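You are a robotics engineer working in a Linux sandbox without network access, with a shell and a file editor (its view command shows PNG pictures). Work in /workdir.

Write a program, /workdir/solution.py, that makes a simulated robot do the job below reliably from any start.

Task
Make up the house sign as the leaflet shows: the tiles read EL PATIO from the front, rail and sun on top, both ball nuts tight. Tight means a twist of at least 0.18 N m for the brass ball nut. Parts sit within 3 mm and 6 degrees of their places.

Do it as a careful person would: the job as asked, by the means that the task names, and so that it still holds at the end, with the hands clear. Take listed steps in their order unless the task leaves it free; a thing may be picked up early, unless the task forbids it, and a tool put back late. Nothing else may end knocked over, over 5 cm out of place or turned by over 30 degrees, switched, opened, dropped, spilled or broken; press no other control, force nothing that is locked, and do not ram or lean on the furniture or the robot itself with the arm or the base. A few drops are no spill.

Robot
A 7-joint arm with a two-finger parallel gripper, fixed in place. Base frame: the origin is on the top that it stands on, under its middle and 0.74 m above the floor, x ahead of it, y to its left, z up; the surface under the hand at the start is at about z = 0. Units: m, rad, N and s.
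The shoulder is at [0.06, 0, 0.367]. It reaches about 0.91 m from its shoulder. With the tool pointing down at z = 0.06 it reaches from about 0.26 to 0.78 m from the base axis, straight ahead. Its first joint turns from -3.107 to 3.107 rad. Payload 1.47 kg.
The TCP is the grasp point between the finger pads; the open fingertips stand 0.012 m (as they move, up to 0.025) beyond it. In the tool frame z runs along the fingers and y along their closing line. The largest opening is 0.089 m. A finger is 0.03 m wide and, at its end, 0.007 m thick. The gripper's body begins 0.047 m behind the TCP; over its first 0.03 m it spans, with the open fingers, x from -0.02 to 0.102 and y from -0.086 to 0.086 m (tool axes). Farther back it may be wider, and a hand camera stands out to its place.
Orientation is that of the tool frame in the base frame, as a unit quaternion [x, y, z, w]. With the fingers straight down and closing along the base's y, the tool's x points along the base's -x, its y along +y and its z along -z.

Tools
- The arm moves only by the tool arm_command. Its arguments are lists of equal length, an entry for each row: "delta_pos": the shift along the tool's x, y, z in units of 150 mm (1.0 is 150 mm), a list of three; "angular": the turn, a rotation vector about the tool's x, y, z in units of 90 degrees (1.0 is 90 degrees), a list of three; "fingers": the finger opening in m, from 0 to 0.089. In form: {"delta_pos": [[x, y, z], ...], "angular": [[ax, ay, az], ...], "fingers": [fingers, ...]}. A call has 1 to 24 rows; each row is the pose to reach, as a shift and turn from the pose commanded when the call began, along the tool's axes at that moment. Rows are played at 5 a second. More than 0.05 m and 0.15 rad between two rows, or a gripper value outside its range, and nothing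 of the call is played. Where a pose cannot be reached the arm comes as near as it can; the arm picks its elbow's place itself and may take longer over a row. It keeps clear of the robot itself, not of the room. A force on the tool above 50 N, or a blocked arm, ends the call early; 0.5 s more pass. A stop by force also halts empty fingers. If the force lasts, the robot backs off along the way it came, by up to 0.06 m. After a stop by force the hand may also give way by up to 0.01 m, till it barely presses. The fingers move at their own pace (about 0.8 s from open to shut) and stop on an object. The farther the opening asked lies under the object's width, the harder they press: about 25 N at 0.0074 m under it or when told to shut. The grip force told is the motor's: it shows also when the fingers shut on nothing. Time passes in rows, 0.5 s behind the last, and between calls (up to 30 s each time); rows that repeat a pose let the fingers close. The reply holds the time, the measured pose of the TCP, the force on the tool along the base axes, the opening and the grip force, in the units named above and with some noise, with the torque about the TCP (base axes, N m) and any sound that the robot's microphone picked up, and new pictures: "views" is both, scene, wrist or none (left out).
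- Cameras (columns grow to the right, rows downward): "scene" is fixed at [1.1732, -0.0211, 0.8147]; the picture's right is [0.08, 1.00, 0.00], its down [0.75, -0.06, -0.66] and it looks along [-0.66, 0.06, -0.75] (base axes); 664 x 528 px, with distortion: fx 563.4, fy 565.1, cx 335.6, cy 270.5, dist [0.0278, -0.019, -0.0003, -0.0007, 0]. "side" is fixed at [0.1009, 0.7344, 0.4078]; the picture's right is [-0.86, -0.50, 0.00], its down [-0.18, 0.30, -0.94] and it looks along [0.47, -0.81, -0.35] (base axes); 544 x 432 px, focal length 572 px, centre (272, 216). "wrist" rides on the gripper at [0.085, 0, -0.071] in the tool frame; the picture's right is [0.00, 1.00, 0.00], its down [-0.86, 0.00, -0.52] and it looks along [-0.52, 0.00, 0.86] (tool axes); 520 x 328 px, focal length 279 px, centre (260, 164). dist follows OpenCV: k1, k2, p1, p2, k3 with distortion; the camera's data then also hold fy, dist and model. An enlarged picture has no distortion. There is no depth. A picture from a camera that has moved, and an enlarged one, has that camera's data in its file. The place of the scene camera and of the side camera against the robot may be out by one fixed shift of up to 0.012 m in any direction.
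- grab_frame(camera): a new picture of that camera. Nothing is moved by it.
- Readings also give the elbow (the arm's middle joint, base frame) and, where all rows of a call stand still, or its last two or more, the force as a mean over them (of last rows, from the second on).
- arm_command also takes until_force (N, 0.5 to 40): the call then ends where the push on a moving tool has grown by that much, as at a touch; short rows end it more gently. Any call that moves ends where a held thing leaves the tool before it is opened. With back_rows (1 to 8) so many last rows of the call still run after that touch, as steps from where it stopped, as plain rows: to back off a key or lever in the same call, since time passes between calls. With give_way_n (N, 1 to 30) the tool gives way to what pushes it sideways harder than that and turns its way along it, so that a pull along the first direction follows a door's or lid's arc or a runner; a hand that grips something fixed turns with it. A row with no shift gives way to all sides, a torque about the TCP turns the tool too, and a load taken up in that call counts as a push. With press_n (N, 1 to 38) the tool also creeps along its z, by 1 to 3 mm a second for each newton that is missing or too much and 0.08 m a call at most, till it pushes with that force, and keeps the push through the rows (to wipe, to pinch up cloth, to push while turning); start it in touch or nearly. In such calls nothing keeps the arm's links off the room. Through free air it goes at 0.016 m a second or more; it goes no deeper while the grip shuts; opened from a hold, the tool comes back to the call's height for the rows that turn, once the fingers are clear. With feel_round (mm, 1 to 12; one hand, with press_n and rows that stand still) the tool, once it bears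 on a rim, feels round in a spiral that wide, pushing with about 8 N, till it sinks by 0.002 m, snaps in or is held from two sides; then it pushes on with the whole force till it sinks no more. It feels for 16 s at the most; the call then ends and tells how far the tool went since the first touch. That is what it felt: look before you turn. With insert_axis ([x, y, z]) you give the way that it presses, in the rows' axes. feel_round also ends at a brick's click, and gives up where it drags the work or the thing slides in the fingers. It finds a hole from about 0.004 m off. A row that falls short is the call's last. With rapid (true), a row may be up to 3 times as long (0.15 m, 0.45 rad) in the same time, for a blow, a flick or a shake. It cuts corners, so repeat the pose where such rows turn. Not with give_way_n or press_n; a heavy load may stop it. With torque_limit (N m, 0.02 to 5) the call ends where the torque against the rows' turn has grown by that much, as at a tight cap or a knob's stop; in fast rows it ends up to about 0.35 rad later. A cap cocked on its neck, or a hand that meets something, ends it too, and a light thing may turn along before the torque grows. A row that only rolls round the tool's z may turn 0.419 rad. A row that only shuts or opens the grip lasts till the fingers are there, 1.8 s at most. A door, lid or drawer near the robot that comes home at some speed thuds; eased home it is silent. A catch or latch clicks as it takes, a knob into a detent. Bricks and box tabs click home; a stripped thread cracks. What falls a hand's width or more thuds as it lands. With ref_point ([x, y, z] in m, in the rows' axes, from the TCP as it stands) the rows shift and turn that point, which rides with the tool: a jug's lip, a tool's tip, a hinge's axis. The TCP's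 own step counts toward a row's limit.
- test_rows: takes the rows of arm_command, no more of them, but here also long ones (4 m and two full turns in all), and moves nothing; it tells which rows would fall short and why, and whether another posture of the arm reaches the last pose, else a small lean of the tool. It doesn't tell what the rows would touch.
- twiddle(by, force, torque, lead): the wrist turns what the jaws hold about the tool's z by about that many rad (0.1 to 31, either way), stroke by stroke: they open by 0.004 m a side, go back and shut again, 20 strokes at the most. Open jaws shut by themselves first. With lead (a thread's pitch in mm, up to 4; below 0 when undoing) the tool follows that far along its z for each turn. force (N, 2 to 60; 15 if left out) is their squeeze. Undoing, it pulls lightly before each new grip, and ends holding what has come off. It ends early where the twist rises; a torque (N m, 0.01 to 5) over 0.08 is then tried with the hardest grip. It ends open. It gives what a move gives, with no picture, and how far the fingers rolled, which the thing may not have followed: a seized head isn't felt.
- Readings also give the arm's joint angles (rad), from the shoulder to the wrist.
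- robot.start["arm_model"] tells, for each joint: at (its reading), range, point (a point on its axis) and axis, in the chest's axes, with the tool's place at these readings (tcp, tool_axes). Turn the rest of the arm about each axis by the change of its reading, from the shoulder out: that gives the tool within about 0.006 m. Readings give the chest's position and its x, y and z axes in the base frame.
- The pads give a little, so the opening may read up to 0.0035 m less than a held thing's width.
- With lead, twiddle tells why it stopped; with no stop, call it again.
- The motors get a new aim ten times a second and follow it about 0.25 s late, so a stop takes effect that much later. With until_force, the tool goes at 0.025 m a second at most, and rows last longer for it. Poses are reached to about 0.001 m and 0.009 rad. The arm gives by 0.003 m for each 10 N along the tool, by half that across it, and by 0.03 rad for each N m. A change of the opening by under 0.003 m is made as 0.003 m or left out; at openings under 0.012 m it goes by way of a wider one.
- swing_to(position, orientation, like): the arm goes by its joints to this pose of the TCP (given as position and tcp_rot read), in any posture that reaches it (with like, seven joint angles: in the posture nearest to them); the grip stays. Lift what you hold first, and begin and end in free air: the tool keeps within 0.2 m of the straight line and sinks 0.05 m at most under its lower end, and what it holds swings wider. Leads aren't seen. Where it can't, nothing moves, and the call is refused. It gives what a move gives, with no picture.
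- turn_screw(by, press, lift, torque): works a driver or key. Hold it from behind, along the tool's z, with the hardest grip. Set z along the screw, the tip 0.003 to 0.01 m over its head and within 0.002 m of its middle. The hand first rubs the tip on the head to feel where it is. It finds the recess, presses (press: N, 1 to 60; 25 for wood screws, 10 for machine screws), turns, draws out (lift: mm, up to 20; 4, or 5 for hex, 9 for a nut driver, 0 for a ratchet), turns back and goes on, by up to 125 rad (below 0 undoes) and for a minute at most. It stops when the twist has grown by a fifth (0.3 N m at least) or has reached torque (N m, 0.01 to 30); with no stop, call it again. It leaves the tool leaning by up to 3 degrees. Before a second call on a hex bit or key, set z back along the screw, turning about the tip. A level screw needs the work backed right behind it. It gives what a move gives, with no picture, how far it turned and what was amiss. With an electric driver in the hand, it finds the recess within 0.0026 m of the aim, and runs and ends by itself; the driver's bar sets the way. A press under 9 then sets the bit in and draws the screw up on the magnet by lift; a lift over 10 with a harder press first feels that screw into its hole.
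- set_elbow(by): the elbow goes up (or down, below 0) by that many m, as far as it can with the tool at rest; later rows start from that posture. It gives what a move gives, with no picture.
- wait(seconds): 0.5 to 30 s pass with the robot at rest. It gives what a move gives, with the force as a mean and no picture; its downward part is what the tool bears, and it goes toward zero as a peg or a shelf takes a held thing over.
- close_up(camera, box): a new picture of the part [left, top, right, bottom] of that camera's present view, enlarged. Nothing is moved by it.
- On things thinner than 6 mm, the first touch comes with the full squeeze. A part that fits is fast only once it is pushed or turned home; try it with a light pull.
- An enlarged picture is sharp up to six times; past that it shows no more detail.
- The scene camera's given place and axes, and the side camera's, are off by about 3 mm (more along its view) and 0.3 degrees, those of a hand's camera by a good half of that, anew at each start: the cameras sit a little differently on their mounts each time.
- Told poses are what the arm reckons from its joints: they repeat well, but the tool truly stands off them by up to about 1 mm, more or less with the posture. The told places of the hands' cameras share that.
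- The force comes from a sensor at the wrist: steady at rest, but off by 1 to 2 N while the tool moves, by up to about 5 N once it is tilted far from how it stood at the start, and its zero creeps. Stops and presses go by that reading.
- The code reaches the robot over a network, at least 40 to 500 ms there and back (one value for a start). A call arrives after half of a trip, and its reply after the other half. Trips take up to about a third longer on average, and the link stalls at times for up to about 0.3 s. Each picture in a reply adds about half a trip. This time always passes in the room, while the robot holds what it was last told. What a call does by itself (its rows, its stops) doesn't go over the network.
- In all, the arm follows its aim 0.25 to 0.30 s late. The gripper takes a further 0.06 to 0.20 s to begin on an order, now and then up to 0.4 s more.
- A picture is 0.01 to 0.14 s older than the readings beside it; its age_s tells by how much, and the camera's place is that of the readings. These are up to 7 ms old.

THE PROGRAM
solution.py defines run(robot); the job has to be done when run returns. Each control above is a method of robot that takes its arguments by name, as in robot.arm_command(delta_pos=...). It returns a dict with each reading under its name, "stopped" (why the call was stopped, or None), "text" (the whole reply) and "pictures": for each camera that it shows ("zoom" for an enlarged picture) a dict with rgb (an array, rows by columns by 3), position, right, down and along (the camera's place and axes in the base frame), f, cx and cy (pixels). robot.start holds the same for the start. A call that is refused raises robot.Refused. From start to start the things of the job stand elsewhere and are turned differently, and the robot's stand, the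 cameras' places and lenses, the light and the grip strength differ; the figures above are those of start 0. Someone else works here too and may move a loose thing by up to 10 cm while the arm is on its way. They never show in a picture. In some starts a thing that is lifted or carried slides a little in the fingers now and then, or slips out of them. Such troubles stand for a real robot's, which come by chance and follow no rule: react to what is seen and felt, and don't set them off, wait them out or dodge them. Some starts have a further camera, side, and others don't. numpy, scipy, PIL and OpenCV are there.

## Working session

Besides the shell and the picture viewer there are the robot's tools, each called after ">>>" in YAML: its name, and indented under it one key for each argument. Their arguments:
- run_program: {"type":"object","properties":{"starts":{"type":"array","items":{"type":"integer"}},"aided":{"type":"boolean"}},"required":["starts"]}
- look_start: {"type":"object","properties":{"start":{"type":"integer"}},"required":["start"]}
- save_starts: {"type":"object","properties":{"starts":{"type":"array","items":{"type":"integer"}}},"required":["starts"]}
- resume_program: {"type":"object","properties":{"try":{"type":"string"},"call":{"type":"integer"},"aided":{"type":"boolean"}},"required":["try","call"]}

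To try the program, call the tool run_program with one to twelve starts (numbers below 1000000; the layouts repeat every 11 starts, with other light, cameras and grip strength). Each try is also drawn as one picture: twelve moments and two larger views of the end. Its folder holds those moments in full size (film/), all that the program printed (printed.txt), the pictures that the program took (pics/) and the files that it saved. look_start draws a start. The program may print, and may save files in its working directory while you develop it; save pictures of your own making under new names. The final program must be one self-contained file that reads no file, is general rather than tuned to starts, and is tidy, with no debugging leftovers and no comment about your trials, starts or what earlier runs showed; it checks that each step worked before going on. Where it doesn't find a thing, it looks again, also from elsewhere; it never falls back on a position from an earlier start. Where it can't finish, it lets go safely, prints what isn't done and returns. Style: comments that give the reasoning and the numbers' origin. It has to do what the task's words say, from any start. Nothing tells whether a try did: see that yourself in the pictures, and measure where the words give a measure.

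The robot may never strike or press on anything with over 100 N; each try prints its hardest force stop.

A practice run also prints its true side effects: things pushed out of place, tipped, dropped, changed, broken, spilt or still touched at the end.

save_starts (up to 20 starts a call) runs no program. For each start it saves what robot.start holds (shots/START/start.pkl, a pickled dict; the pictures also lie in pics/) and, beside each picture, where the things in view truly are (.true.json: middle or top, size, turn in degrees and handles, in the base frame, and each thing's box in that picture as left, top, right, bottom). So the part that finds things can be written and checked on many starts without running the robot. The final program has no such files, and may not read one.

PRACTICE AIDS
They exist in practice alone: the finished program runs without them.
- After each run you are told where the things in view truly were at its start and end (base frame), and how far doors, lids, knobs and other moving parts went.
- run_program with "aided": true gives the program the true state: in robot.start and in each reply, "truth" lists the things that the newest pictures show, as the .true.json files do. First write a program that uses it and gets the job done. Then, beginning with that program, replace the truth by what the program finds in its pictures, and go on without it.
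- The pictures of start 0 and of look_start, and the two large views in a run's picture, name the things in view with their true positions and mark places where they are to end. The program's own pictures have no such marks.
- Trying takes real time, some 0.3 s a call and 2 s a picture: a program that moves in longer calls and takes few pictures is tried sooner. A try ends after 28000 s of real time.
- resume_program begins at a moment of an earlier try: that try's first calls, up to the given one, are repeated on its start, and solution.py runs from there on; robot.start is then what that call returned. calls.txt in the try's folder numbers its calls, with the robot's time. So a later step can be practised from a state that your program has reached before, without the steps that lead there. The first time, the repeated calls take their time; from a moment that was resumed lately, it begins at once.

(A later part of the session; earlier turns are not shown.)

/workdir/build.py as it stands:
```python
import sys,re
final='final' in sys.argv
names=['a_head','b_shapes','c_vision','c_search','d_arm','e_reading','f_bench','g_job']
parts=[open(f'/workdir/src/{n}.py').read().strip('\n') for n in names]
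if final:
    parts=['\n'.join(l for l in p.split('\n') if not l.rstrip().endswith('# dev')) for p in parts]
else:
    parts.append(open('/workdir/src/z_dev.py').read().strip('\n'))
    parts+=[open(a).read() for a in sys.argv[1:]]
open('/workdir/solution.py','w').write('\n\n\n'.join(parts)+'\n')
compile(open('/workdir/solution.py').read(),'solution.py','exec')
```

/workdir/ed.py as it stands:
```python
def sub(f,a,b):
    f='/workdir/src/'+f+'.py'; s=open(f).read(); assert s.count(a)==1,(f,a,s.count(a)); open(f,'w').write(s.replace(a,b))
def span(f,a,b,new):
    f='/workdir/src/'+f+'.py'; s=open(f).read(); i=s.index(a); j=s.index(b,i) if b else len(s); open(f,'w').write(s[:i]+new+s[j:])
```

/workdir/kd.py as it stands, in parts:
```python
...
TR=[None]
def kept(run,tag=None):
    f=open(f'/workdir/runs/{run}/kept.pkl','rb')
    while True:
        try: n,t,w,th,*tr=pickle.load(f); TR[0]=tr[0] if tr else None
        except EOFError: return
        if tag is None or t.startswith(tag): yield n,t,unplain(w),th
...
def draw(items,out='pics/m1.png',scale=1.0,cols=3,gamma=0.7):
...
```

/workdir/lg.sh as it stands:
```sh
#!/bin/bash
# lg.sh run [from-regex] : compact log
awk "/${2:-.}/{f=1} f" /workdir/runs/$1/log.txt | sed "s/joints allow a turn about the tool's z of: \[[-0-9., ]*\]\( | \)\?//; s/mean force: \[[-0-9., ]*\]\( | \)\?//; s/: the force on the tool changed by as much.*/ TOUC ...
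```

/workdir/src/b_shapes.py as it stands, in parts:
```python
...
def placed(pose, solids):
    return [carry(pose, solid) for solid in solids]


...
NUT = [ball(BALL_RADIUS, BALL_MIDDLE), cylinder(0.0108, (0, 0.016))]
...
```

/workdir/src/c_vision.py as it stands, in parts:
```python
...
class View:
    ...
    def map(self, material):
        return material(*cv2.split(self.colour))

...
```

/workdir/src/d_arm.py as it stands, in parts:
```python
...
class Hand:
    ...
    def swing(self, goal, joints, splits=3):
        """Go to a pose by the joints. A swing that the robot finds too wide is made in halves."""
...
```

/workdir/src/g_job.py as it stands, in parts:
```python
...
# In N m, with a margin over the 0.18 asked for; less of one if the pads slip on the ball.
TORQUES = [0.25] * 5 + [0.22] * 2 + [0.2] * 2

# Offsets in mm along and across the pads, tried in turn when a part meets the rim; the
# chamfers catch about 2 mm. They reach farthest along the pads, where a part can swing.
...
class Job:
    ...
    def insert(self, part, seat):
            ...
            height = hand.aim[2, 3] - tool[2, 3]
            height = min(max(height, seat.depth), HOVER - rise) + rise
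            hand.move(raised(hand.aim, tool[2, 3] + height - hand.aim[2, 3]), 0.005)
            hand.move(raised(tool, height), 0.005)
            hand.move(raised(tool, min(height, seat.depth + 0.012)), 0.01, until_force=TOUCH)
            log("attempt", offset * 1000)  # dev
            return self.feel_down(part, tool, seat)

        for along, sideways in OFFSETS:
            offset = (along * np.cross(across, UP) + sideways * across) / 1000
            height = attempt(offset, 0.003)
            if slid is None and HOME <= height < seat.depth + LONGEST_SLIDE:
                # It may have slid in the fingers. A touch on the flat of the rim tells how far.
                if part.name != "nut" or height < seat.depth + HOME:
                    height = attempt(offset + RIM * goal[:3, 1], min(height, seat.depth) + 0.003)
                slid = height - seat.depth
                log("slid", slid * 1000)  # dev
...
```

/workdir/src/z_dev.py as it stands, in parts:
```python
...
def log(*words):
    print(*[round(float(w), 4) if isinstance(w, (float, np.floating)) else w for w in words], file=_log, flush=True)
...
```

```bash
cd /workdir && ./lg.sh 028_start73 '^grip nut' 175 | grep -v '^travel\|^  \[\|^torque\|TEXT' | cut -c1-170 | head -90
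```

```text
grip nut [3.1416 0.     0.    ] [0.     0.     0.0318] 0.028 [ 0.6263 -0.2004  0.114 ]
refine nut 0.9882 [ 0.5581 -0.3155  0.    ] -0.0
   TRUE HELD brass ball nut [0.557, -0.315, 0.022] err [-1.2 -0.3 -0.4] yaw 111.0 0 tilt 0
   TRUE OFF brass ball nut [0.53, -0.3, 0.013] err [-58.3 -21.   -8.5] yaw -84.0 0 tilt 83
again nut 0.9183 [ 0.542 -0.298] 0.0
   TRUE OFF brass ball nut [0.53, -0.3, 0.013] err [-12.   -2.   -8.5] yaw -84.0 0 tilt 83
   TRUE OFF brass ball nut [0.53, -0.3, 0.013] err [-12.   -2.   -8.5] yaw -84.0 0 tilt 83
   TRUE OFF brass ball nut [0.53, -0.3, 0.013] err [-12.   -2.   -8.5] yaw -84.0 0 tilt 83
settle nut [0.27 0.36 0.33 0.17 0.14 0.89 0.89 0.2  0.13 0.21 0.2  0.11 0.11 0.14 0.27 0.23 0.16 0.12] [ 0.5318 -0.2997  0.0131] [-0.939  -0.3216  0.1219]
grip nut [2.7207 0.     1.5708] [-0.0177  0.      0.03  ] 0.028 [ 0.5818 -0.3497  0.    ]
   TRUE OFF brass ball nut [0.53, -0.3, 0.013] err [ 0.3 -0.3  1.7] yaw -84.0 -161 tilt 83
refine nut 1.0 [ 0.5507 -0.2937  0.0105] -161.7876
   TRUE HELD brass ball nut [0.53, -0.3, 0.013] err [ 0.3  0.4 -0. ] yaw -85.0 -162 tilt 83
   TRUE HELD brass ball nut [0.583, -0.349, 0.132] err [ 0.3 -0.9 -0.1] yaw -15.0 -41 tilt 0
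attempt [-0.  0.  0.]
feel nut [ 0.9776 -0.0883  0.0722] [ 0.4 -0.2  1.6]
again nut 0.9416 [ 0.584 -0.349] 0.0
settle nut [0.89 0.14 0.12 0.08 0.09 0.14 0.25 0.12 0.14 0.15 0.34 0.36 0.4  0.36 0.39 0.35 0.35 0.34] [ 0.5845 -0.3497  0.0215] [0. 0. 1.]
grip nut [3.1416 0.     0.    ] [0.     0.     0.0318] 0.028 [ 0.6263 -0.2004  0.114 ]
refine nut 0.9774 [ 0.585  -0.3498  0.    ] 0.8578
   TRUE OFF brass ball nut [0.607, -0.253, 0.022] err [23.5 96.5  0.5] yaw -20.0 1 tilt 0
again nut 0.9694 [ 0.608 -0.253] 0.0
settle nut [0.98 0.17 0.22 0.22 0.17 0.12 0.18 0.16 0.13 0.25 0.38 0.43 0.42 0.38 0.39 0.42 0.39 0.43] [ 0.6086 -0.2526  0.0215] [0. 0. 1.]
grip nut [-2.9803 -0.7986 -0.2607] [-0.0013 -0.0008  0.0376] 0.028 [ 0.6263 -0.2004  0.114 ]
refine nut 0.9862 [ 0.6088 -0.2527  0.    ] 2.067
   TRUE HELD brass ball nut [0.608, -0.253, 0.022] err [-0.8 -0.3 -0.6] yaw -20.0 2 tilt 0
   TRUE HELD brass ball nut [0.628, -0.2, 0.246] err [-1.3  0.2 -0.2] yaw 143.0 165 tilt 0
attempt [0. 0. 0.]
feel nut [-0.9057  0.0684  8.7953] [0.6 0.2 0.9]
feel nut [-1.073  -0.0799  8.6953] [0.5 0.2 1.1]
attempt [-1.6814 -6.2788  0.    ]
feel nut [-0.4292  6.4074  9.1953] [ 0.6 -0.5  0.9]
feel nut [-0.8414  6.4005  9.0953] [ 0.7 -0.5  0.9]
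slid 1.0953
attempt [0. 0. 0.]
feel nut [-0.5124 -0.2404  7.7   ] [0.3 0.  0.9]
feel nut [-0.7505 -0.5112  7.6   ] [0.3 0.2 1.1]
attempt [2.8977 0.7769 0.    ]
feel nut [-3.4742 -1.5511  7.6   ] [ 0.2 -0.2  1.3]
feel nut [-3.9054 -1.8736  7.5   ] [0.5 0.  1.4]
attempt [-2.8977 -0.7769  0.    ]
feel nut [ 2.2234  1.5275 -2.    ] [ 0.3 -0.4  1.6]
measure nut 0.9611 [0.4362 0.3309]
twiddled [ 0.8806 -0.9387  3.0723]
twiddled [ 0.6806 -0.6388  4.4723]
twiddled [ 1.0805 -0.4387  4.7723]
twiddled [ 1.0805 -0.4387  4.9723]
measure nut 0.8975 [-0.1334  0.8808]
grip nut [ 3.1296 -0.     -0.2738] [0.0005 0.     0.0317] 0.028 [0.3377 0.0881 0.114 ]
refine nut 0.9901 [0.2303 0.003  0.    ] 0.0
   TRUE HELD brass ball nut [0.229, 0.003, 0.022] err [-1.5 -0.5 -0.2] yaw 154.0 0 tilt 0
   TRUE HELD brass ball nut [0.339, 0.088, 0.246] err [-1.1  0.7 -0. ] yaw -71.0 135 tilt 5
attempt [0. 0. 0.]
feel nut [-0.74  -0.103 10.004] [ 0.  -0.3  1. ]
feel nut [-0.74  -0.103 10.004] [-0.1 -0.2  1. ]
attempt [-4.5955 -4.5969  0.    ]
feel nut [-0.1733  6.4023  9.304 ] [ 0.2 -0.1  1. ]
feel nut [-0.1733  6.4023  9.304 ] [-0.2 -0.3  1.5]
slid 1.304
attempt [0. 0. 0.]
feel nut [-0.5279 -0.1737  8.5   ] [0.  0.3 0.3]
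feel nut [-0.5279 -0.1737  8.5   ] [0.  0.3 0.6]
attempt [ 2.1216 -2.121   0.    ]
feel nut [-3.4977 -0.4561  8.5   ] [-0.1  0.   0.8]
feel nut [-3.427 -0.244  8.5  ] [-0.6 -0.4  1.4]
attempt [-2.1216  2.121   0.    ]
feel nut [ 1.8763 -0.457   8.5   ] [ 0.2 -0.3  1. ]
feel nut [ 1.947  -0.3863  8.5   ] [-0.2 -0.4  1.6]
attempt [1.414  1.4144 0.    ]
feel nut [-1.0066 -2.4726  8.7974] [-0.2 -0.1  1.2]
feel nut [-0.4574 -2.0829  8.6   ] [-0.5 -0.2  1.5]
attempt [-1.414  -1.4144 -0.    ]
feel nut [-0.3862  1.6647  8.3   ] [-0.1  0.   1.1]
feel nut [-0.3862  1.6647  8.3   ] [ 0.  -0.2  1.2]
attempt [ 4.2433 -4.242   0.    ]
feel nut [-6.7504 -0.1728  8.3   ] [0.2 0.1 1.2]
feel nut [-6.7504 -0.1728  8.2   ] [-0.1  0.   1.5]
attempt [-4.2433  4.242   0.    ]
feel nut [ 5.6947 -0.0333  8.5   ] [0.1 0.3 1.3]
feel nut [5.7654 0.0374 8.5   ] [-0.1  0.3  1.6]
attempt [ 3.5356 -0.7066  0.    ]
feel nut [-3.2151 -2.0118  8.8   ] [0.1 0.1 1. ]
feel nut [-3.0737 -1.8704  8.8   ] [-0.5 -0.3  1.6]
attempt [-3.5356  0.7066 -0.    ]
feel nut [2.0181 2.5129 7.2   ] [-0.3 -1.2  0.8]
feel nut [2.0181 2.5129 7.2   ] [-0.4 -1.   1.1]
attempt [ 0.7076 -3.5354 -0.    ]
feel nut [-3.9217  1.3824  8.3   ] [ 0.  -0.2  1.1]
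feel nut [-3.851   1.4531  8.3   ] [-0.4 -0.2  1.4]
attempt [-0.7076  3.5354  0.    ]
```

```bash
cd /workdir && ./lg.sh 028_start73 '^grip nut' 175 | grep -v '^travel\|^  \[\|^torque\|TEXT' | cut -c1-170 | sed -n '91,135p'; cat > t_h73.py <<'E'
from kd import *
K=[k for k in kept('028_start73') if k[1] in('shut nut','held nut')]
print([(k[0],k[1]) for k in K])
items=[]
for k in K[-8:]:
    v,place=k[2]; items.append((v,placed(v.tool@place,NUT),[],f'{k[0]} {k[1]}'))
draw(items,cols=4,scale=0.7)
E
python3 t_h73.py
```

```text
feel nut [ 2.0174 -2.0126  8.8   ] [-0.2 -0.6  1.7]
feel nut [ 2.1589 -2.0126  8.8   ] [-0.5 -0.6  2.2]
attempt [ 6.3649 -6.363   0.    ]
feel nut [-10.2153  -0.3844   8.3   ] [-0.1 -0.4  1.3]
feel nut [-9.0075  0.1119  8.4998] [-0.2 -0.2  1.2]
attempt [-6.3649  6.363   0.    ]
feel nut [ 8.4073 -0.3784  8.4992] [-0.4 -0.1  0.9]
feel nut [ 8.4072 -0.5198  8.4992] [-0.5  0.2  1.2]
again nut 0.9637 [0.233 0.   ] 0.0
settle nut [0.94 0.15 0.16 0.21 0.07 0.09 0.06 0.21 0.12 0.13 0.31 0.33 0.31 0.35 0.37 0.35 0.35 0.32] [0.2311 0.0005 0.0215] [0. 0. 1.]
grip nut [ 3.1296 -0.     -0.2738] [0.0005 0.     0.0317] 0.028 [0.3377 0.0881 0.114 ]
refine nut 0.9899 [0.2315 0.0001 0.    ] 1.8009
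   TRUE HELD brass ball nut [0.23, 0.0, 0.022] err [-1.5 -0.3 -0.2] yaw 154.0 2 tilt 0
   TRUE HELD brass ball nut [0.339, 0.087, 0.246] err [-1.6  0.  -0.2] yaw -72.0 135 tilt 0
attempt [0. 0. 0.]
feel nut [ 0.0793 -0.4611  9.3035] [-0.1 -0.3  0.8]
feel nut [ 0.0793 -0.4611  9.3035] [ 0.  -0.3  1. ]
attempt [-4.5955 -4.5969  0.    ]
feel nut [-0.2026  6.3272  9.1035] [-0.1  0.   1.4]
feel nut [-0.2026  6.1857  9.1035] [-0.1  0.1  1.3]
slid 1.1035
attempt [0. 0. 0.]
feel nut [-0.4157 -0.2489  7.9   ] [ 0.2 -0.4  0.8]
feel nut [ 0.15   -0.1076  7.9   ] [ 0.2 -0.2  1.4]
attempt [ 2.1216 -2.121   0.    ]
feel nut [-3.3149 -1.0263  8.1   ] [-0.2 -0.1  1.2]
feel nut [-2.3956 -0.6729  8.    ] [ 0.1 -0.1  1.1]
attempt [-2.1216  2.121   0.    ]
feel nut [2.7916 0.0429 7.0993] [-0.4 -0.6  0.6]
feel nut [2.6502 0.1844 6.8993] [-0.4 -0.5  0.4]
attempt [1.414  1.4144 0.    ]
feel nut [ 0.0335 -2.573   8.0993] [ 0.1 -0.4  0.8]
feel nut [-0.0372 -2.6437  8.0993] [ 0.3 -0.2  0.9]
attempt [-1.414  -1.4144 -0.    ]
feel nut [-0.2488  1.104   7.8993] [-0.2 -0.2  0.9]
feel nut [-0.2488  0.9626  7.8993] [0.1 0.  1.1]
attempt [ 4.2433 -4.242   0.    ]
feel nut [-6.3301  0.115   7.7993] [0.3 0.2 1.2]
feel nut [-6.3301  0.115   7.7993] [-0.1 -0.1  1.2]
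attempt [-4.2433  4.242   0.    ]
feel nut [ 5.8068 -0.5327  7.9   ] [ 0.4 -0.1  1.5]
feel nut [ 5.8068 -0.6741  7.9   ] [ 0.3 -0.1  1.4]
attempt [ 3.5356 -0.7066  0.    ]
feel nut [-3.5273 -2.3697  8.    ] [-0.1  0.   1.4]
feel nut [-3.0323 -2.2991  8.    ] [0.3 0.1 1.6]
[(58, 'shut nut'), (62, 'shut nut'), (63, 'held nut'), (70, 'shut nut'), (71, 'held nut'), (75, 'shut nut'), (76, 'held nut'), (80, 'shut nut'), (81, 'held nut')]
```

View /workdir/pics/m1.png

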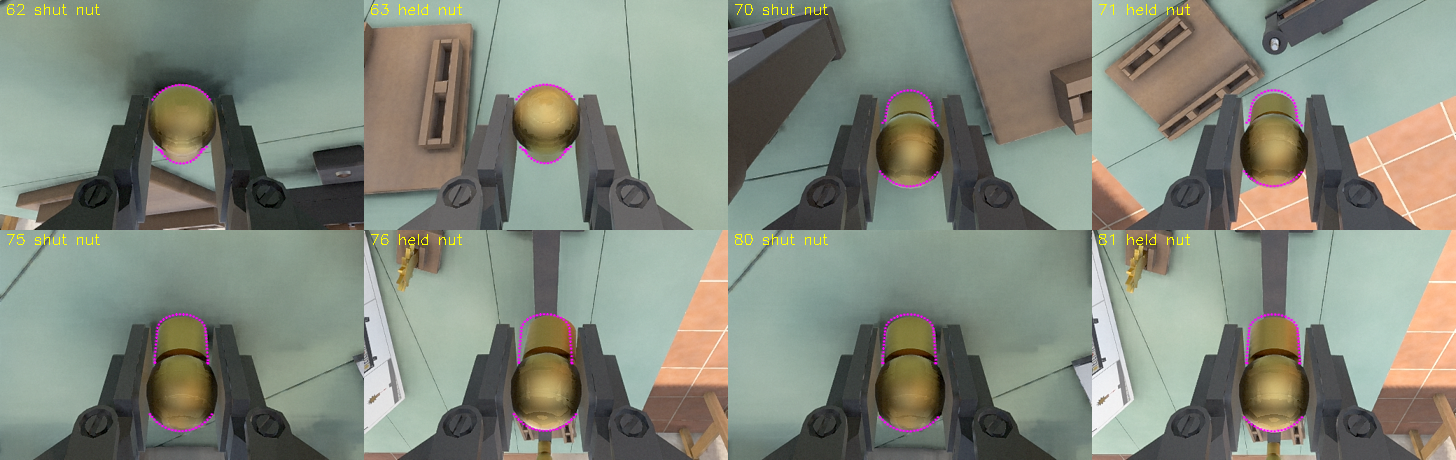

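```bash
cd /workdir && cat > t_att.py <<'E'
import glob,re,collections,numpy as np
res=collections.defaultdict(list)
for f in sorted(glob.glob('runs/0*/log.txt')):
    run=f.split('/')[1]
    if int(run[:3])<13: continue
    cur=None; seqs=[]
    for l in open(f):
        if l.startswith('grip '): cur=dict(name=l.split('[')[0].split()[-1],z=float(l.rstrip().rstrip(']').split()[-1].lstrip('[')),att=[],slid=None); seqs.append(cur)
        elif l.startswith('attempt') and cur: cur['att'].append([])
        elif l.startswith('feel') and cur and cur['att']: cur['att'][-1].append(np.array(l.split('[')[1].split(']')[0].split(),float))
        elif l.startswith('slid') and cur: cur['slid']=float(l.split()[1])
    for s in seqs:
        if s['att'] and s['z']>0.015:
            res[s['name']].append(len(s['att']))
            if s['name']=='nut' and len(s['att'])>1:
                print(run,'slid',s['slid'],len(s['att']),' '.join(f"({a[-1][0]:.1f},{a[-1][1]:.1f},{a[-1][2]:.1f})" for a in s['att'] if a)[-330:])
for k,v in res.items(): print(k,sorted(collections.Counter(v).items()))
E
python3 t_att.py
```

```text
013_start41 slid 1.1011 5 (-0.7,-0.1,9.3) (-0.6,-6.3,9.1) (-0.4,-0.1,7.9) (-3.0,-0.2,8.1) (2.8,1.3,-1.5)
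013_start42 slid 1.4006 5 (0.1,0.3,7.5) (-1.1,-6.4,9.4) (-0.1,0.1,6.1) (-4.2,-0.1,7.7) (1.7,0.6,-2.0)
014_start43 slid 1.1983 7 (-0.7,0.6,8.4) (-1.1,6.6,9.2) (-0.6,0.6,7.0) (-4.0,-0.4,8.5) (2.0,-0.2,8.5) (-0.8,-1.8,8.6) (-0.4,1.8,0.1)
014_start43 slid 13.2006 3 (-0.5,-1.1,10.8) (-0.5,6.2,21.2) (-0.3,-1.2,-1.7)
015_start38 slid 2.4003 6 (-0.2,-0.1,9.8) (0.1,6.2,10.4) (-0.1,0.1,7.4) (-3.3,-0.3,7.3) (3.0,0.1,7.3) (0.6,-0.9,-2.8)
016_start0 slid 1.0984 3 (0.2,0.1,7.3) (-0.8,6.2,9.1) (1.5,0.8,-2.3)
016_start2 slid 6.3027 14 (-0.0,0.4,29.9) (0.1,9.2,14.3) (1.1,5.7,11.9) (-2.0,4.5,12.9) (1.7,5.5,11.7) (0.3,3.0,15.3) (-1.0,5.4,9.7) (-6.3,4.1,9.0) (5.8,3.3,10.5) (-3.8,-2.1,10.9) (2.0,2.5,11.5) (-4.7,2.6,10.0) (1.8,-1.9,11.8) (-13.6,1.8,0.5)
017_start9 slid 1.1001 3 (-0.0,0.1,8.2) (-0.4,6.1,9.1) (2.0,0.8,-2.2)
018_start58 slid 0.9687 5 (-0.3,0.1,8.9) (-0.3,6.4,9.0) (0.3,0.3,7.4) (-2.7,-2.1,7.6) (1.8,2.7,-1.9)
020_start4 slid 2.5 5 (-0.6,-0.7,9.7) (-0.5,6.1,10.5) (-0.6,0.1,7.4) (-3.4,-0.6,7.1) (2.4,-1.6,-2.1)
021_start9 slid 0.7988 3 (-0.0,0.1,7.5) (-0.6,5.9,8.8) (1.5,0.7,-1.9)
021_start9 slid 1.3992 5 (0.4,-0.1,8.4) (-0.9,6.2,9.4) (0.2,-0.3,7.0) (-3.6,-0.1,7.8) (2.0,0.3,-1.9)
022_start9 slid 0.6002 5 (-0.9,0.0,8.4) (-1.0,6.4,8.6) (-0.3,0.1,6.3) (-4.1,0.1,7.6) (2.0,0.9,-1.9)
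024_start62 slid 1.2008 3 (0.4,-0.3,7.3) (0.0,6.3,9.2) (1.0,0.2,-1.9)
024_start64 slid 1.3005 7 (-0.2,-0.2,9.7) (-0.7,6.6,9.3) (-0.6,0.0,8.4) (-3.7,0.1,8.2) (2.5,-0.6,8.5) (-0.7,-1.6,8.5) (0.8,0.8,-1.5)
024_start65 slid 1.0 3 (-0.2,0.2,7.9) (-0.6,6.6,9.0) (1.6,0.2,-1.8)
024_start65 slid 1.2995 6 (-0.2,0.1,10.0) (0.0,6.7,9.3) (0.3,-0.4,8.9) (3.0,1.4,8.7) (-3.3,-0.6,8.7) (-0.0,2.4,-1.0)
024_start69 slid 1.4015 7 (-0.6,-0.2,10.0) (-0.9,6.7,9.4) (-0.5,-0.4,8.6) (-3.7,0.1,8.5) (2.5,-0.1,8.8) (-0.9,-2.1,8.8) (0.2,2.1,-0.8)
024_start69 slid 0.9905 3 (0.1,-0.2,6.9) (-0.5,6.2,9.0) (1.2,0.6,-1.9)
028_start73 slid 1.0953 5 (-1.1,-0.1,8.7) (-0.8,6.4,9.1) (-0.8,-0.5,7.6) (-3.9,-1.9,7.5) (2.2,1.5,-2.0)
028_start73 slid 1.304 15 (-0.7,-0.1,10.0) (-0.2,6.4,9.3) (-0.5,-0.2,8.5) (-3.4,-0.2,8.5) (1.9,-0.4,8.5) (-0.5,-2.1,8.6) (-0.4,1.7,8.3) (-6.8,-0.2,8.2) (5.8,0.0,8.5) (-3.1,-1.9,8.8) (2.0,2.5,7.2) (-3.9,1.5,8.3) (2.2,-2.0,8.8) (-9.0,0.1,8.5) (8.4,-0.5,8.5)
028_start73 slid 1.1035 11 (0.1,-0.5,9.3) (-0.2,6.2,9.1) (0.1,-0.1,7.9) (-2.4,-0.7,8.0) (2.7,0.2,6.9) (-0.0,-2.6,8.1) (-0.2,1.0,7.9) (-6.3,0.1,7.8) (5.8,-0.7,7.9) (-3.0,-2.3,8.0) (2.4,1.2,-1.6)
rail [(1, 64), (3, 2)]
tile [(1, 351), (3, 27), (4, 3), (5, 3)]
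nut [(1, 80), (3, 7), (5, 7), (6, 2), (7, 3), (11, 1), (14, 1), (15, 1)]
sun [(1, 26), (3, 4)]
```

```bash
cd /workdir && cat > t_bias.py <<'E'
import glob,re,collections,numpy as np
R=collections.defaultdict(list)
for f in sorted(glob.glob('runs/0*/log.txt')):
    run=f.split('/')[1]
    if int(run[:3])<13: continue
    for l in open(f):
        m=re.match(r'\s+TRUE HELD (.*?) \[(.*?)\] err \[(.*?)\] yaw \S+ \S+ tilt (\S+)',l)
        if m and m[4]=='0':
            c=np.array(m[2].split(','),float); e=np.array(m[3].split(),float)
            n='tile' if 'tile' in m[1] else m[1]
            if np.abs(e).max()<4: R[n,c[2]>0.1].append(e)
for k,v in sorted(R.items()): print(k,len(v),np.mean(v,0).round(2),np.std(v,0).round(2))
E
python3 t_bias.py; cat > t_nb.py <<'E'
from kd import *
import glob
E=[]
for d in sorted(glob.glob('runs/0*/kept.pkl')):
    run=d.split('/')[1]
    if not(13<=int(run[:3])<=15 or int(run[:3]) in(18,24,28)): continue
    for n,t,w,th in kept(run,'refine nut'):
        views,pose=w
        if pose[2,2]<0.9 or len(views)!=1: continue
        E.append((run,views[0],pose,th,TR[0]))
print(len(E),sum(e[4] is not None for e in E))
import pickle
pickle.dump([(r,dict(view=True,jpg=cv2.imencode('.png',v.rgb)[1],f=v.f,middle=v.middle,told=v.told,pose=v.pose,tool=v.tool,opening=v.opening),p,th,tr) for r,v,p,th,tr in E],open('nutviews.pkl','wb'))
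E
python3 t_nb.py
```

```text
('brass ball nut', np.False_) 78 [-0.59  0.01 -0.34] [0.7  0.56 0.29]
('brass ball nut', np.True_) 57 [-0.48  0.01  0.08] [0.75 0.58 0.54]
('sun crest', np.False_) 10 [-0.55  0.04 -0.55] [0.49 0.54 0.1 ]
('sun crest', np.True_) 14 [-0.56 -0.06  0.  ] [0.57 0.7  0.39]
('tile', np.False_) 164 [-0.41  0.09 -0.63] [0.61 0.77 0.26]
('tile', np.True_) 259 [-0.49 -0.01  0.04] [0.71 0.66 0.9 ]
('top rail', np.False_) 56 [-0.43  0.07  0.04] [0.8  0.55 0.2 ]
('top rail', np.True_) 45 [-0.29 -0.02 -0.05] [0.68 0.54 0.63]
88 39
```

```bash
cd /workdir && cat > e9.py <<'E'
from ed import *
sub('g_job','TORQUES = [0.25] * 5 + [0.22] * 2 + [0.2] * 2\n','TORQUES = [0.25] * 5 + [0.22] * 2 + [0.2] * 2 + [0.19] * 2\n')
span('g_job','# Offsets in mm along and across','RIM = ','''# Offsets in mm along and across the pads, tried in turn when a part meets the rim. They reach
# farthest along the pads, where a part can swing. A slot's chamfers catch about 2 mm, a nut's
# bore little over 1 mm, so that needs a finer grid.
OFFSETS = [(0, 0), (3, 0), (-3, 0), (0, 2), (0, -2), (6, 0), (-6, 0), (3, 2), (-3, -2), (3, -2), (-3, 2),
           (9, 0), (-9, 0)]
NUT_OFFSETS = sorted(product(np.arange(-3, 4) * 1.5, np.arange(-2, 3) * 1.5),
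                     key=lambda offset: np.hypot(0.8 * offset[0], offset[1]))[:27]
''')
sub('g_job','for along, sideways in OFFSETS:','for along, sideways in NUT_OFFSETS if part.name == "nut" else OFFSETS:')
E
python3 e9.py && python3 build.py && python3 -c "
from kd import *
print([tuple(map(float,o)) for o in NUT_OFFSETS])"
```

```text
[(0.0, 0.0), (-1.5, 0.0), (1.5, 0.0), (0.0, -1.5), (0.0, 1.5), (-1.5, -1.5), (-1.5, 1.5), (1.5, -1.5), (1.5, 1.5), (-3.0, 0.0), (3.0, 0.0), (-3.0, -1.5), (-3.0, 1.5), (3.0, -1.5), (3.0, 1.5), (0.0, -3.0), (0.0, 3.0), (-1.5, -3.0), (-1.5, 3.0), (1.5, -3.0), (1.5, 3.0), (-4.5, 0.0), (4.5, 0.0), (-3.0, -3.0), (-3.0, 3.0), (3.0, -3.0), (3.0, 3.0)]
```

>>> run_program:
  starts: [73,55,69,64]
  aided: true

```text
start 73: the program ran to its end; ended at 1146 s after 541 calls; force stops 0; side effects: none; picture: runs/029_start73/film.png
truly, at the start (base frame, m): lemon tile middle [0.712, -0.342, 0.05], turned 142.0 degrees; letter e tile middle [0.286, 0.298, 0.05], turned 113.0 degrees; letter l tile middle [0.787, -0.286, 0.05], turned 142.0 degrees; flower tile middle [0.213, 0.24, 0.05], turned 113.0 degrees; letter p tile middle [0.325, 0.205, 0.05], turned 113.0 degrees; letter a tile middle [0.747, -0.255, 0.05], turned 142.0 degrees; letter t tile middle [0.232, 0.194, 0.05], turned 113.0 degrees; letter i tile middle [0.673, -0.311, 0.05], turned 142.0 degrees; letter o tile middle [0.708, -0.225, 0.05], turned 142.0 degrees; lemon tile middle [0.306, 0.252, 0.05], turned 113.0 degrees; top rail middle [0.582, 0.031, 0.016], turned -57.0 degrees; sun crest middle [0.295, -0.086, 0.044], turned 116.0 degrees; brass ball nut middle [0.557, -0.316, 0.022], turned 111.0 degrees; brass ball nut middle [0.229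, 0.003, 0.022], turned 155.0 degrees; house sign leaflet middle [0.254, -0.306, 0.133], turned 124.0 degrees; crest stand middle [0.295, -0.086, 0.013], turned 116.0 degrees
truly, at the end (base frame, m): lemon tile middle [0.359, 0.066, 0.06], turned 135.0 degrees; letter e tile middle [0.576, -0.151, 0.06], turned 135.0 degrees; letter l tile middle [0.549, -0.124, 0.06], turned 135.0 degrees; flower tile middle [0.522, -0.097, 0.06], turned 135.0 degrees; letter p tile middle [0.494, -0.07, 0.06], turned 135.0 degrees; letter a tile middle [0.467, -0.042, 0.06], turned 135.0 degrees; letter t tile middle [0.44, -0.016, 0.06], turned 135.0 degrees; letter i tile middle [0.413, 0.012, 0.06], turned 135.0 degrees; letter o tile middle [0.385, 0.039, 0.06], turned 135.0 degrees; lemon tile middle [0.603, -0.178, 0.06], turned 135.0 degrees; top rail middle [0.481, -0.056, 0.105], turned -45.0 degrees; sun crest middle [0.482, -0.056, 0.139], turned 135.0 degrees; brass ball nut middle [0.625, -0.201, 0.128], turned -126.0 degrees; brass ball nut middle [0.337, 0.088, 0.129], turned -84.0 degrees; crest stand middle [0.296, -0.086, 0.013], turned 116.0 degrees; tile stand middle [0.265, 0.234, 0.013], turned 113.0 degrees
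The sign is made up.
real 953 cpu 22 calls 541

start 55: the program ran to its end; ended at 1210 s after 473 calls; force stops 0; side effects: none; picture: runs/029_start55/film.png
truly, at the start (base frame, m): lemon tile middle [0.787, -0.217, 0.05], turned 150.0 degrees; letter e tile middle [0.303, 0.238, 0.05], turned 147.0 degrees; letter l tile middle [0.854, -0.151, 0.05], turned 150.0 degrees; flower tile middle [0.276, 0.149, 0.05], turned 147.0 degrees; letter p tile middle [0.388, 0.185, 0.05], turned 147.0 degrees; letter a tile middle [0.811, -0.126, 0.05], turned 150.0 degrees; letter t tile middle [0.318, 0.122, 0.05], turned 147.0 degrees; letter i tile middle [0.744, -0.192, 0.05], turned 150.0 degrees; letter o tile middle [0.767, -0.101, 0.05], turned 150.0 degrees; lemon tile middle [0.345, 0.211, 0.05], turned 147.0 degrees; top rail middle [0.509, 0.161, 0.016], turned 134.0 degrees; sun crest middle [0.368, -0.041, 0.044], turned 107.0 degrees; brass ball nut middle [0.575, -0.337, 0.022], turned 173.0 degrees; brass ball nut middle [0.221, 0.114, 0.022], turned 166.0 degrees; crest stand middle [0.368, -0.041, 0.013], turned 107.0 degrees; tile stand middle [0.321, 0.174, 0.013], turned 147.0 degrees
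truly, at the end (base frame, m): lemon tile middle [0.394, 0.101, 0.06], turned 135.0 degrees; letter e tile middle [0.611, -0.116, 0.06], turned 135.0 degrees; letter l tile middle [0.584, -0.089, 0.06], turned 135.0 degrees; flower tile middle [0.557, -0.061, 0.06], turned 135.0 degrees; letter p tile middle [0.53, -0.034, 0.06], turned 135.0 degrees; letter a tile middle [0.503, -0.007, 0.06], turned 135.0 degrees; letter t tile middle [0.476, 0.02, 0.06], turned 135.0 degrees; letter i tile middle [0.449, 0.047, 0.06], turned 135.0 degrees; letter o tile middle [0.422, 0.074, 0.06], turned 135.0 degrees; lemon tile middle [0.639, -0.143, 0.06], turned 135.0 degrees; top rail middle [0.516, -0.021, 0.105], turned 135.0 degrees; sun crest middle [0.516, -0.021, 0.139], turned 135.0 degrees; brass ball nut middle [0.66, -0.165, 0.128], turned -70.0 degrees; brass ball nut middle [0.372, 0.123, 0.128], turned -75.0 degrees; crest stand middle [0.368, -0.041, 0.013], turned 107.0 degrees; tile stand middle [0.321, 0.174, 0.013], turned 147.0 degrees
The sign is made up.
real 1008 cpu 21 calls 473

start 69: the program ran to its end; ended at 1361 s after 524 calls; force stops 0; side effects: none; picture: runs/029_start69/film.png
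truly, at the start (base frame, m): lemon tile middle [0.7, -0.258, 0.05], turned 143.0 degrees; letter e tile middle [0.244, 0.295, 0.05], turned 142.0 degrees; letter l tile middle [0.774, -0.201, 0.05], turned 143.0 degrees; flower tile middle [0.209, 0.209, 0.05], turned 142.0 degrees; letter p tile middle [0.323, 0.234, 0.05], turned 142.0 degrees; letter a tile middle [0.734, -0.171, 0.05], turned 143.0 degrees; letter t tile middle [0.248, 0.178, 0.05], turned 142.0 degrees; letter i tile middle [0.66, -0.228, 0.05], turned 143.0 degrees; letter o tile middle [0.694, -0.141, 0.05], turned 143.0 degrees; lemon tile middle [0.284, 0.265, 0.05], turned 142.0 degrees; top rail middle [0.562, 0.136, 0.016], turned 130.0 degrees; sun crest middle [0.374, -0.002, 0.044], turned 108.0 degrees; brass ball nut middle [0.618, -0.279, 0.022], turned 40.0 degrees; brass ball nut middle [0.195, 0.009, 0.022], turned 109.0 degrees; house sign leaflet middle [0.342, -0.24, 0.133], turned 132.0 degrees; crest stand middle [0.374, -0.002, 0.013], turned 108.0 degrees
truly, at the end (base frame, m): lemon tile middle [0.394, 0.101, 0.06], turned 135.0 degrees; letter e tile middle [0.611, -0.116, 0.06], turned 135.0 degrees; letter l tile middle [0.584, -0.089, 0.06], turned 135.0 degrees; flower tile middle [0.557, -0.062, 0.06], turned 135.0 degrees; letter p tile middle [0.53, -0.034, 0.06], turned 135.0 degrees; letter a tile middle [0.503, -0.007, 0.06], turned 135.0 degrees; letter t tile middle [0.476, 0.02, 0.06], turned 135.0 degrees; letter i tile middle [0.449, 0.047, 0.06], turned 135.0 degrees; letter o tile middle [0.421, 0.075, 0.06], turned 135.0 degrees; lemon tile middle [0.639, -0.143, 0.06], turned 135.0 degrees; top rail middle [0.517, -0.021, 0.105], turned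 135.0 degrees; sun crest middle [0.517, -0.02, 0.139], turned 135.0 degrees; brass ball nut middle [0.66, -0.165, 0.128], turned 156.0 degrees; brass ball nut middle [0.372, 0.123, 0.129], turned -136.0 degrees; crest stand middle [0.374, -0.002, 0.013], turned 108.0 degrees; tile stand middle [0.707, -0.206, 0.013], turned 143.0 degrees
The nut is tried again: the fingers missed it.
The sign is made up.
real 1127 cpu 38 calls 524

start 64: the program ran to its end; ended at 1168 s after 537 calls; force stops 0; side effects: none; picture: runs/029_start64/film.png
truly, at the start (base frame, m): lemon tile middle [0.723, -0.334, 0.05], turned 131.0 degrees; letter e tile middle [0.294, 0.237, 0.05], turned 128.0 degrees; letter l tile middle [0.807, -0.293, 0.05], turned 131.0 degrees; flower tile middle [0.239, 0.162, 0.05], turned 128.0 degrees; letter p tile middle [0.356, 0.158, 0.05], turned 128.0 degrees; letter a tile middle [0.774, -0.256, 0.05], turned 131.0 degrees; letter t tile middle [0.27, 0.122, 0.05], turned 128.0 degrees; letter i tile middle [0.69, -0.296, 0.05], turned 131.0 degrees; letter o tile middle [0.741, -0.218, 0.05], turned 131.0 degrees; lemon tile middle [0.325, 0.197, 0.05], turned 128.0 degrees; top rail middle [0.574, 0.062, 0.016], turned 141.0 degrees; sun crest middle [0.343, -0.047, 0.044], turned 129.0 degrees; brass ball nut middle [0.567, -0.285, 0.022], turned 68.0 degrees; brass ball nut middle [0.241, 0.069, 0.022], turned 122.0 degrees; crest stand middle [0.343, -0.047, 0.013], turned 129.0 degrees; tile stand middle [0.29, 0.17, 0.013], turned 128.0 degrees
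truly, at the end (base frame, m): lemon tile middle [0.394, 0.031, 0.06], turned 135.0 degrees; letter e tile middle [0.611, -0.187, 0.06], turned 135.0 degrees; letter l tile middle [0.584, -0.159, 0.06], turned 135.0 degrees; flower tile middle [0.557, -0.132, 0.06], turned 135.0 degrees; letter p tile middle [0.53, -0.105, 0.06], turned 135.0 degrees; letter a tile middle [0.503, -0.078, 0.06], turned 135.0 degrees; letter t tile middle [0.475, -0.05, 0.06], turned 135.0 degrees; letter i tile middle [0.449, -0.024, 0.06], turned 135.0 degrees; letter o tile middle [0.421, 0.004, 0.06], turned 135.0 degrees; lemon tile middle [0.639, -0.214, 0.06], turned 135.0 degrees; top rail middle [0.517, -0.092, 0.105], turned 135.0 degrees; sun crest middle [0.517, -0.091, 0.139], turned 135.0 degrees; brass ball nut middle [0.66, -0.236, 0.128], turned -172.0 degrees; brass ball nut middle [0.372, 0.052, 0.128], turned -126.0 degrees; crest stand middle [0.343, -0.047, 0.013], turned 129.0 degrees; tile stand middle [0.29, 0.17, 0.013], turned 128.0 degrees
The sign is made up.
real 982 cpu 24 calls 537
```

```bash
cd /workdir && python3 t_att.py | grep '^029'; for r in runs/029_*; do echo -n "$r twiddles: "; grep ' twidd t' $r/log.txt | grep -o "'torque': [0-9.]*" | cut -d' ' -f2 | tr '\n' ' '; echo; done; mkdir -p bak/src_029 && cp src/*.py bak/src_029/; python3 build.py final; awk 'length>120' solution.py; grep -n '#' solution.py | grep -v '# ---' | cut -c1-170 | head -130
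```

```text
029_start64 slid 1.3 8 (-0.5,-0.1,10.1) (-0.3,6.6,9.3) (-0.6,-0.0,8.8) (0.9,-0.5,8.9) (-2.1,-0.1,8.7) (0.1,2.4,7.0) (-0.1,-1.6,8.9) (1.1,1.0,-1.2)
029_start64 slid 0.9005 4 (0.5,0.5,8.0) (0.4,6.2,8.9) (-0.0,0.2,6.6) (0.8,0.3,0.7)
029_start69 slid 0.7012 3 (-0.2,-0.3,8.9) (0.2,6.3,8.7) (1.3,0.8,-1.5)
029_start73 slid 0.5008 6 (0.1,0.2,7.6) (-0.1,6.1,8.5) (0.2,0.2,7.0) (1.2,0.4,6.4) (-1.6,-0.3,7.7) (1.5,1.1,-2.3)
029_start73 slid 0.5997 8 (-0.1,-0.2,8.9) (-0.8,6.2,8.6) (-0.5,-0.6,8.3) (1.0,-0.1,7.6) (-2.2,-0.8,8.4) (-1.0,0.9,8.3) (-0.7,-2.5,8.4) (1.8,1.0,-1.6)
runs/029_start55 twiddles: 0.25 0.25 0.25 0.25 0.25 0.22 0.25 0.25 0.25 0.25 0.25 0.22 0.22 0.2 
runs/029_start64 twiddles: 0.25 0.25 0.25 0.25 0.25 0.25 0.25 0.25 0.25 0.22 
runs/029_start69 twiddles: 0.25 0.25 0.25 0.25 0.25 0.25 0.25 0.25 0.25 0.22 
runs/029_start73 twiddles: 0.25 0.25 0.25 0.25 0.25 0.25 0.25 0.25 
30:# Poses, as 4 x 4 matrices
99:# Shapes. A solid is the convex hull of its vertices; a shape is a list of solids about the
100:# middle of the thing's underside, x along the lettering and y toward the back.
101:# The sizes were measured on enlarged pictures of the parts.
122:    angles = np.arange(500) * 2.39996          # the golden angle spreads the points evenly
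137:POCKET_DEPTH = 0.014       # of the frame's pockets, the stands' slots and the sun's socket alike
156:# On its edge, the rail rights itself from up to 42 degrees, where its middle is over that edge.
161:NUT_AS_SEEN = [ball(0.0133, BALL_MIDDLE), NUT[1]]      # the ball's rim mirrors the table
162:NUT_LYING = shift(z=BALL_RADIUS) @ turn(y=83 * DEG) @ shift(z=-BALL_MIDDLE)      # on ball and collar
172:# The leaflet is a board that leans back on a prop; for clearance it is taken as stairs.
179:# The robot's own plinth, its round foot, its column and the mast beside it, in the base frame.
180:# The plinth ends at x = 0.138, and the robot will not bring its hand within 3 mm of it.
202:# The gripper's body in three widths, the box on its back, the camera and its bracket.
207:AMPLE = 0.03       # wider gaps than this are not told apart
283:# Pictures and outline fitting
286:# Colours are taken relative to the table's green in the same picture, which removes
287:# exposure and colour cast. So measured, (red, green, blue) is about (1, 1, 1) for the
288:# table, (0.4, 0.33, 0.4) for black iron, (0.9, 0.55, 0.5) for wood, (1.5, 0.9, 0.8) for
289:# the tiles' bare clay and (1.0, 0.7, 0.4) for brass. Each material below is a map from 0
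290:# to 1, with its ramp set between the material and what may lie beside it.
335:# The maps for close fitting are left unclipped, so that an edge lies just where they fall most steeply.
357:WEAKEST_EDGE = 0.2        # step in a material's map over four pixels
359:# Shares of an outline that lie on edges. Chance alone puts about a third of it there, and
360:# glints and shadows take up to a quarter from a true fit.
371:        self.middle = np.array([picture["cx"], picture["cy"]]) - 0.5    # in array indices
462:    bend = np.minimum(before + after - 2 * peak, -1e-6)      # a parabola finds the peak between pixels
507:        for _ in range(8):       # least squares with Cauchy weights, so that stray edges count little
518:# Coarse search: a thing's plan is slid and turned over level slices of the pictures
537:# A plan is a list of layers: material, height, weight, and where that material should be
538:# (or, with a negative weight, should not be). A perfect match scores about 1.
607:# The arm
627:        self.lowest[3] = 0.57          # the elbow is straight at 0.4, and the tool sluggish near that
653:            azimuth = self.azimuth(carry(goal, [0, 0, -0.25]))      # of the wrist
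655:        for _ in range(40):        # damped Newton steps; a radian counts as 0.3 m
687:        self.gripped = None            # the opening at which a part is held
715:        if np.greater(gap(self.aim, self.pose), (0.003, 0.04)).any():      # more than the arm gives: a row fell short
773:# Reading the tiles
776:# Each motif is a list of brush strokes: colour, width and path, in mm from the middle of
777:# the tile's foot as seen from the front.
790:# The least correlation with its motif; in a stand, a tile's face is partly hidden by the row before it.
814:# The bench: what stands where, and how the hand gets about among it
817:# How each kind of thing is looked for: its shape, the solids whose outline is fitted and
818:# their material, its plan, the turn after which it looks the same, and how many there are.
828:# How a fallen part may come to rest; a nut may also stay on the base of a stand.
832:LEAST_SCORE = 0.6          # a look-alike matches half of a plan at most
833:WORKPLACE = (0.08, 0.98), (-0.70, 0.55)      # x and y ranges of the table within the arm's reach
835:# Survey stops: distance and azimuth from the shoulder, and lean. The second round looks
836:# from between the stops of the first. Their height clears the leaflet by 0.1 m.
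843:LONGEST_SLIDE = 0.025      # so much lower a part may come to hang in the fingers
847:HAND_SPHERES = spheres(HAND) + [0, 0, 0, 0.003]      # its measures are rougher than the fingers'
886:    # Getting about
990:        if thing.name == "rail":       # only a view from the side shows both its ends
1005:    # Finding things
1037:        # The front of the sign is the side that the leaflet and the tiles face.
1048:        reach = 0.6 if thing.name == "nut" else 0.14        # a nut rolls
1077:        turning = 1e-4 if thing.name == "nut" and thing.upright else 0.1      # a round thing shows no turn
1107:        # The outline brings the model near; the bright screw heads then give the sharper fix.
1108:        # The camera's leeway is its stated error, about 2 mm and 0.2 degrees.
1139:# Grips
1142:# The tool's pose on the part, the part's width there, and the opening for coming and going.
1144:HOVER = 0.11           # lifts a tile's foot from its slot over the other tiles, even after a slide
1162:    width = span if abs(np.sin(yaw * DEG)) > 0.8 else 2 * BALL_RADIUS      # or else the pads turn it square
1172:# Grips are listed best first: deep, so that a slide does not end in a fall, and upright.
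1173:# A tile is taken by its faces, which leaves room for its neighbours. At the edge of reach
1174:# the hand leans far along the row, and has to grip higher to pass over the next tile.
1188:# A loose part that stands in a corner is first carried into the open: the rail by the ends of
1189:# the sun's socket, a nut by the fingertips at any slant that keeps the pads off its collar.
1194:# A part that lies on its side is pinched along the axis that it fell about, with a corner of
1195:# the pads and at a slant, so that the hand clears the table before and after standing it up.
1196:# For the rail that is on the ends of the sun's socket, 2 mm clear of both bar and table.
1202:# Where those have no room, it is first carried off by its top and its foot.
1208:# For each: how it lies, how it may be set up, and those two kinds of grip.
1211:ROOMY, TIGHT = 0.004, 0.0012       # the hand's clearance: as wished for, and the arm's own error
1220:# The job
1223:# The leaflet's steps 2 to 4, pocket by pocket from the reader's left.
1226:NUT_LEAD_IN = 0.008        # so far a nut drops over its stud before the thread takes
1227:THREAD_TURNS = 6           # of 1 mm each; a nut that stops before half of them is jammed
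1228:# In N m, with a margin over the 0.18 asked for; less of one if the pads slip on the ball.
1231:# Offsets in mm along and across the pads, tried in turn when a part meets the rim. They reach
1232:# farthest along the pads, where a part can swing. A slot's chamfers catch about 2 mm, a nut's
1233:# bore little over 1 mm, so that needs a finer grid.
1238:RIM = 0.0065           # from the middle of a slot, socket or hole to the flat beside it
1239:HOME = 0.003           # a part this near to its seat has arrived
1241:# Forces in N that end a move. In motion the reading is off by up to 2 N, so a touch takes twice
1242:# that. An empty hand may bear a little more, and a push has to overcome the rubbing in a slot.
1244:YIELD = 0.0002         # m for each N of side force: a little more than the arm gives by itself
1260:        self.out_of_reach = []         # grips on the present part that the arm fell short of
1262:    # Planning
1273:        return self.hand.arm.solve(tool) is not None       # also when coming from afar
1333:    # Moving one part
1345:                needed = FAIR_FIT      # it has just been seen from two sides
1346:            elif self.suits(part, grip, part.pose, TIGHT):      # or else the plan is stale
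1367:                pose, agreement = bench.measure(part, view, 0.003)      # it has some play in its slot
1399:        if abs(hand.opening - grip.width) > 0.004:      # the pads give by up to 3.5 mm
1402:        # Closing centres the part between the pads; along them it stays where it stood.
1413:            raise Mishap("it hangs askew")       # that is its 4.3 N, 35 mm off its middle
1423:        if part.shape is TILE:      # pass the neighbours on the side that has more room
1449:                # It may have slid in the fingers. A touch on the flat of the rim tells how far.
1454:                if part.name == "nut" and slid > HOME:      # a ball that slides also turns
1458:                return height > -HOME        # or else it went down beside its place
1488:            origin = Seat(None, shift(*(hand.pose - tool)[:2, 3]) @ origin.place, 0.0)     # it fell here
1538:    # The leaflet's steps
1545:                # Of two alike the nearer goes first, which frees a slot within easy reach.
1549:            # A tile that can only be taken by its edges goes in before its neighbours, but
1550:            # after the others, whose slots it may need.
```

```bash
cd /workdir && wc -l solution.py && md5sum solution.py && python3 -m py_compile solution.py && grep -n "open(\|truth\|pickle\|imwrite" solution.py | head
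```

```text
1600 solution.py
ada650c9c333e7d9ee89bb558beac488  solution.py
```

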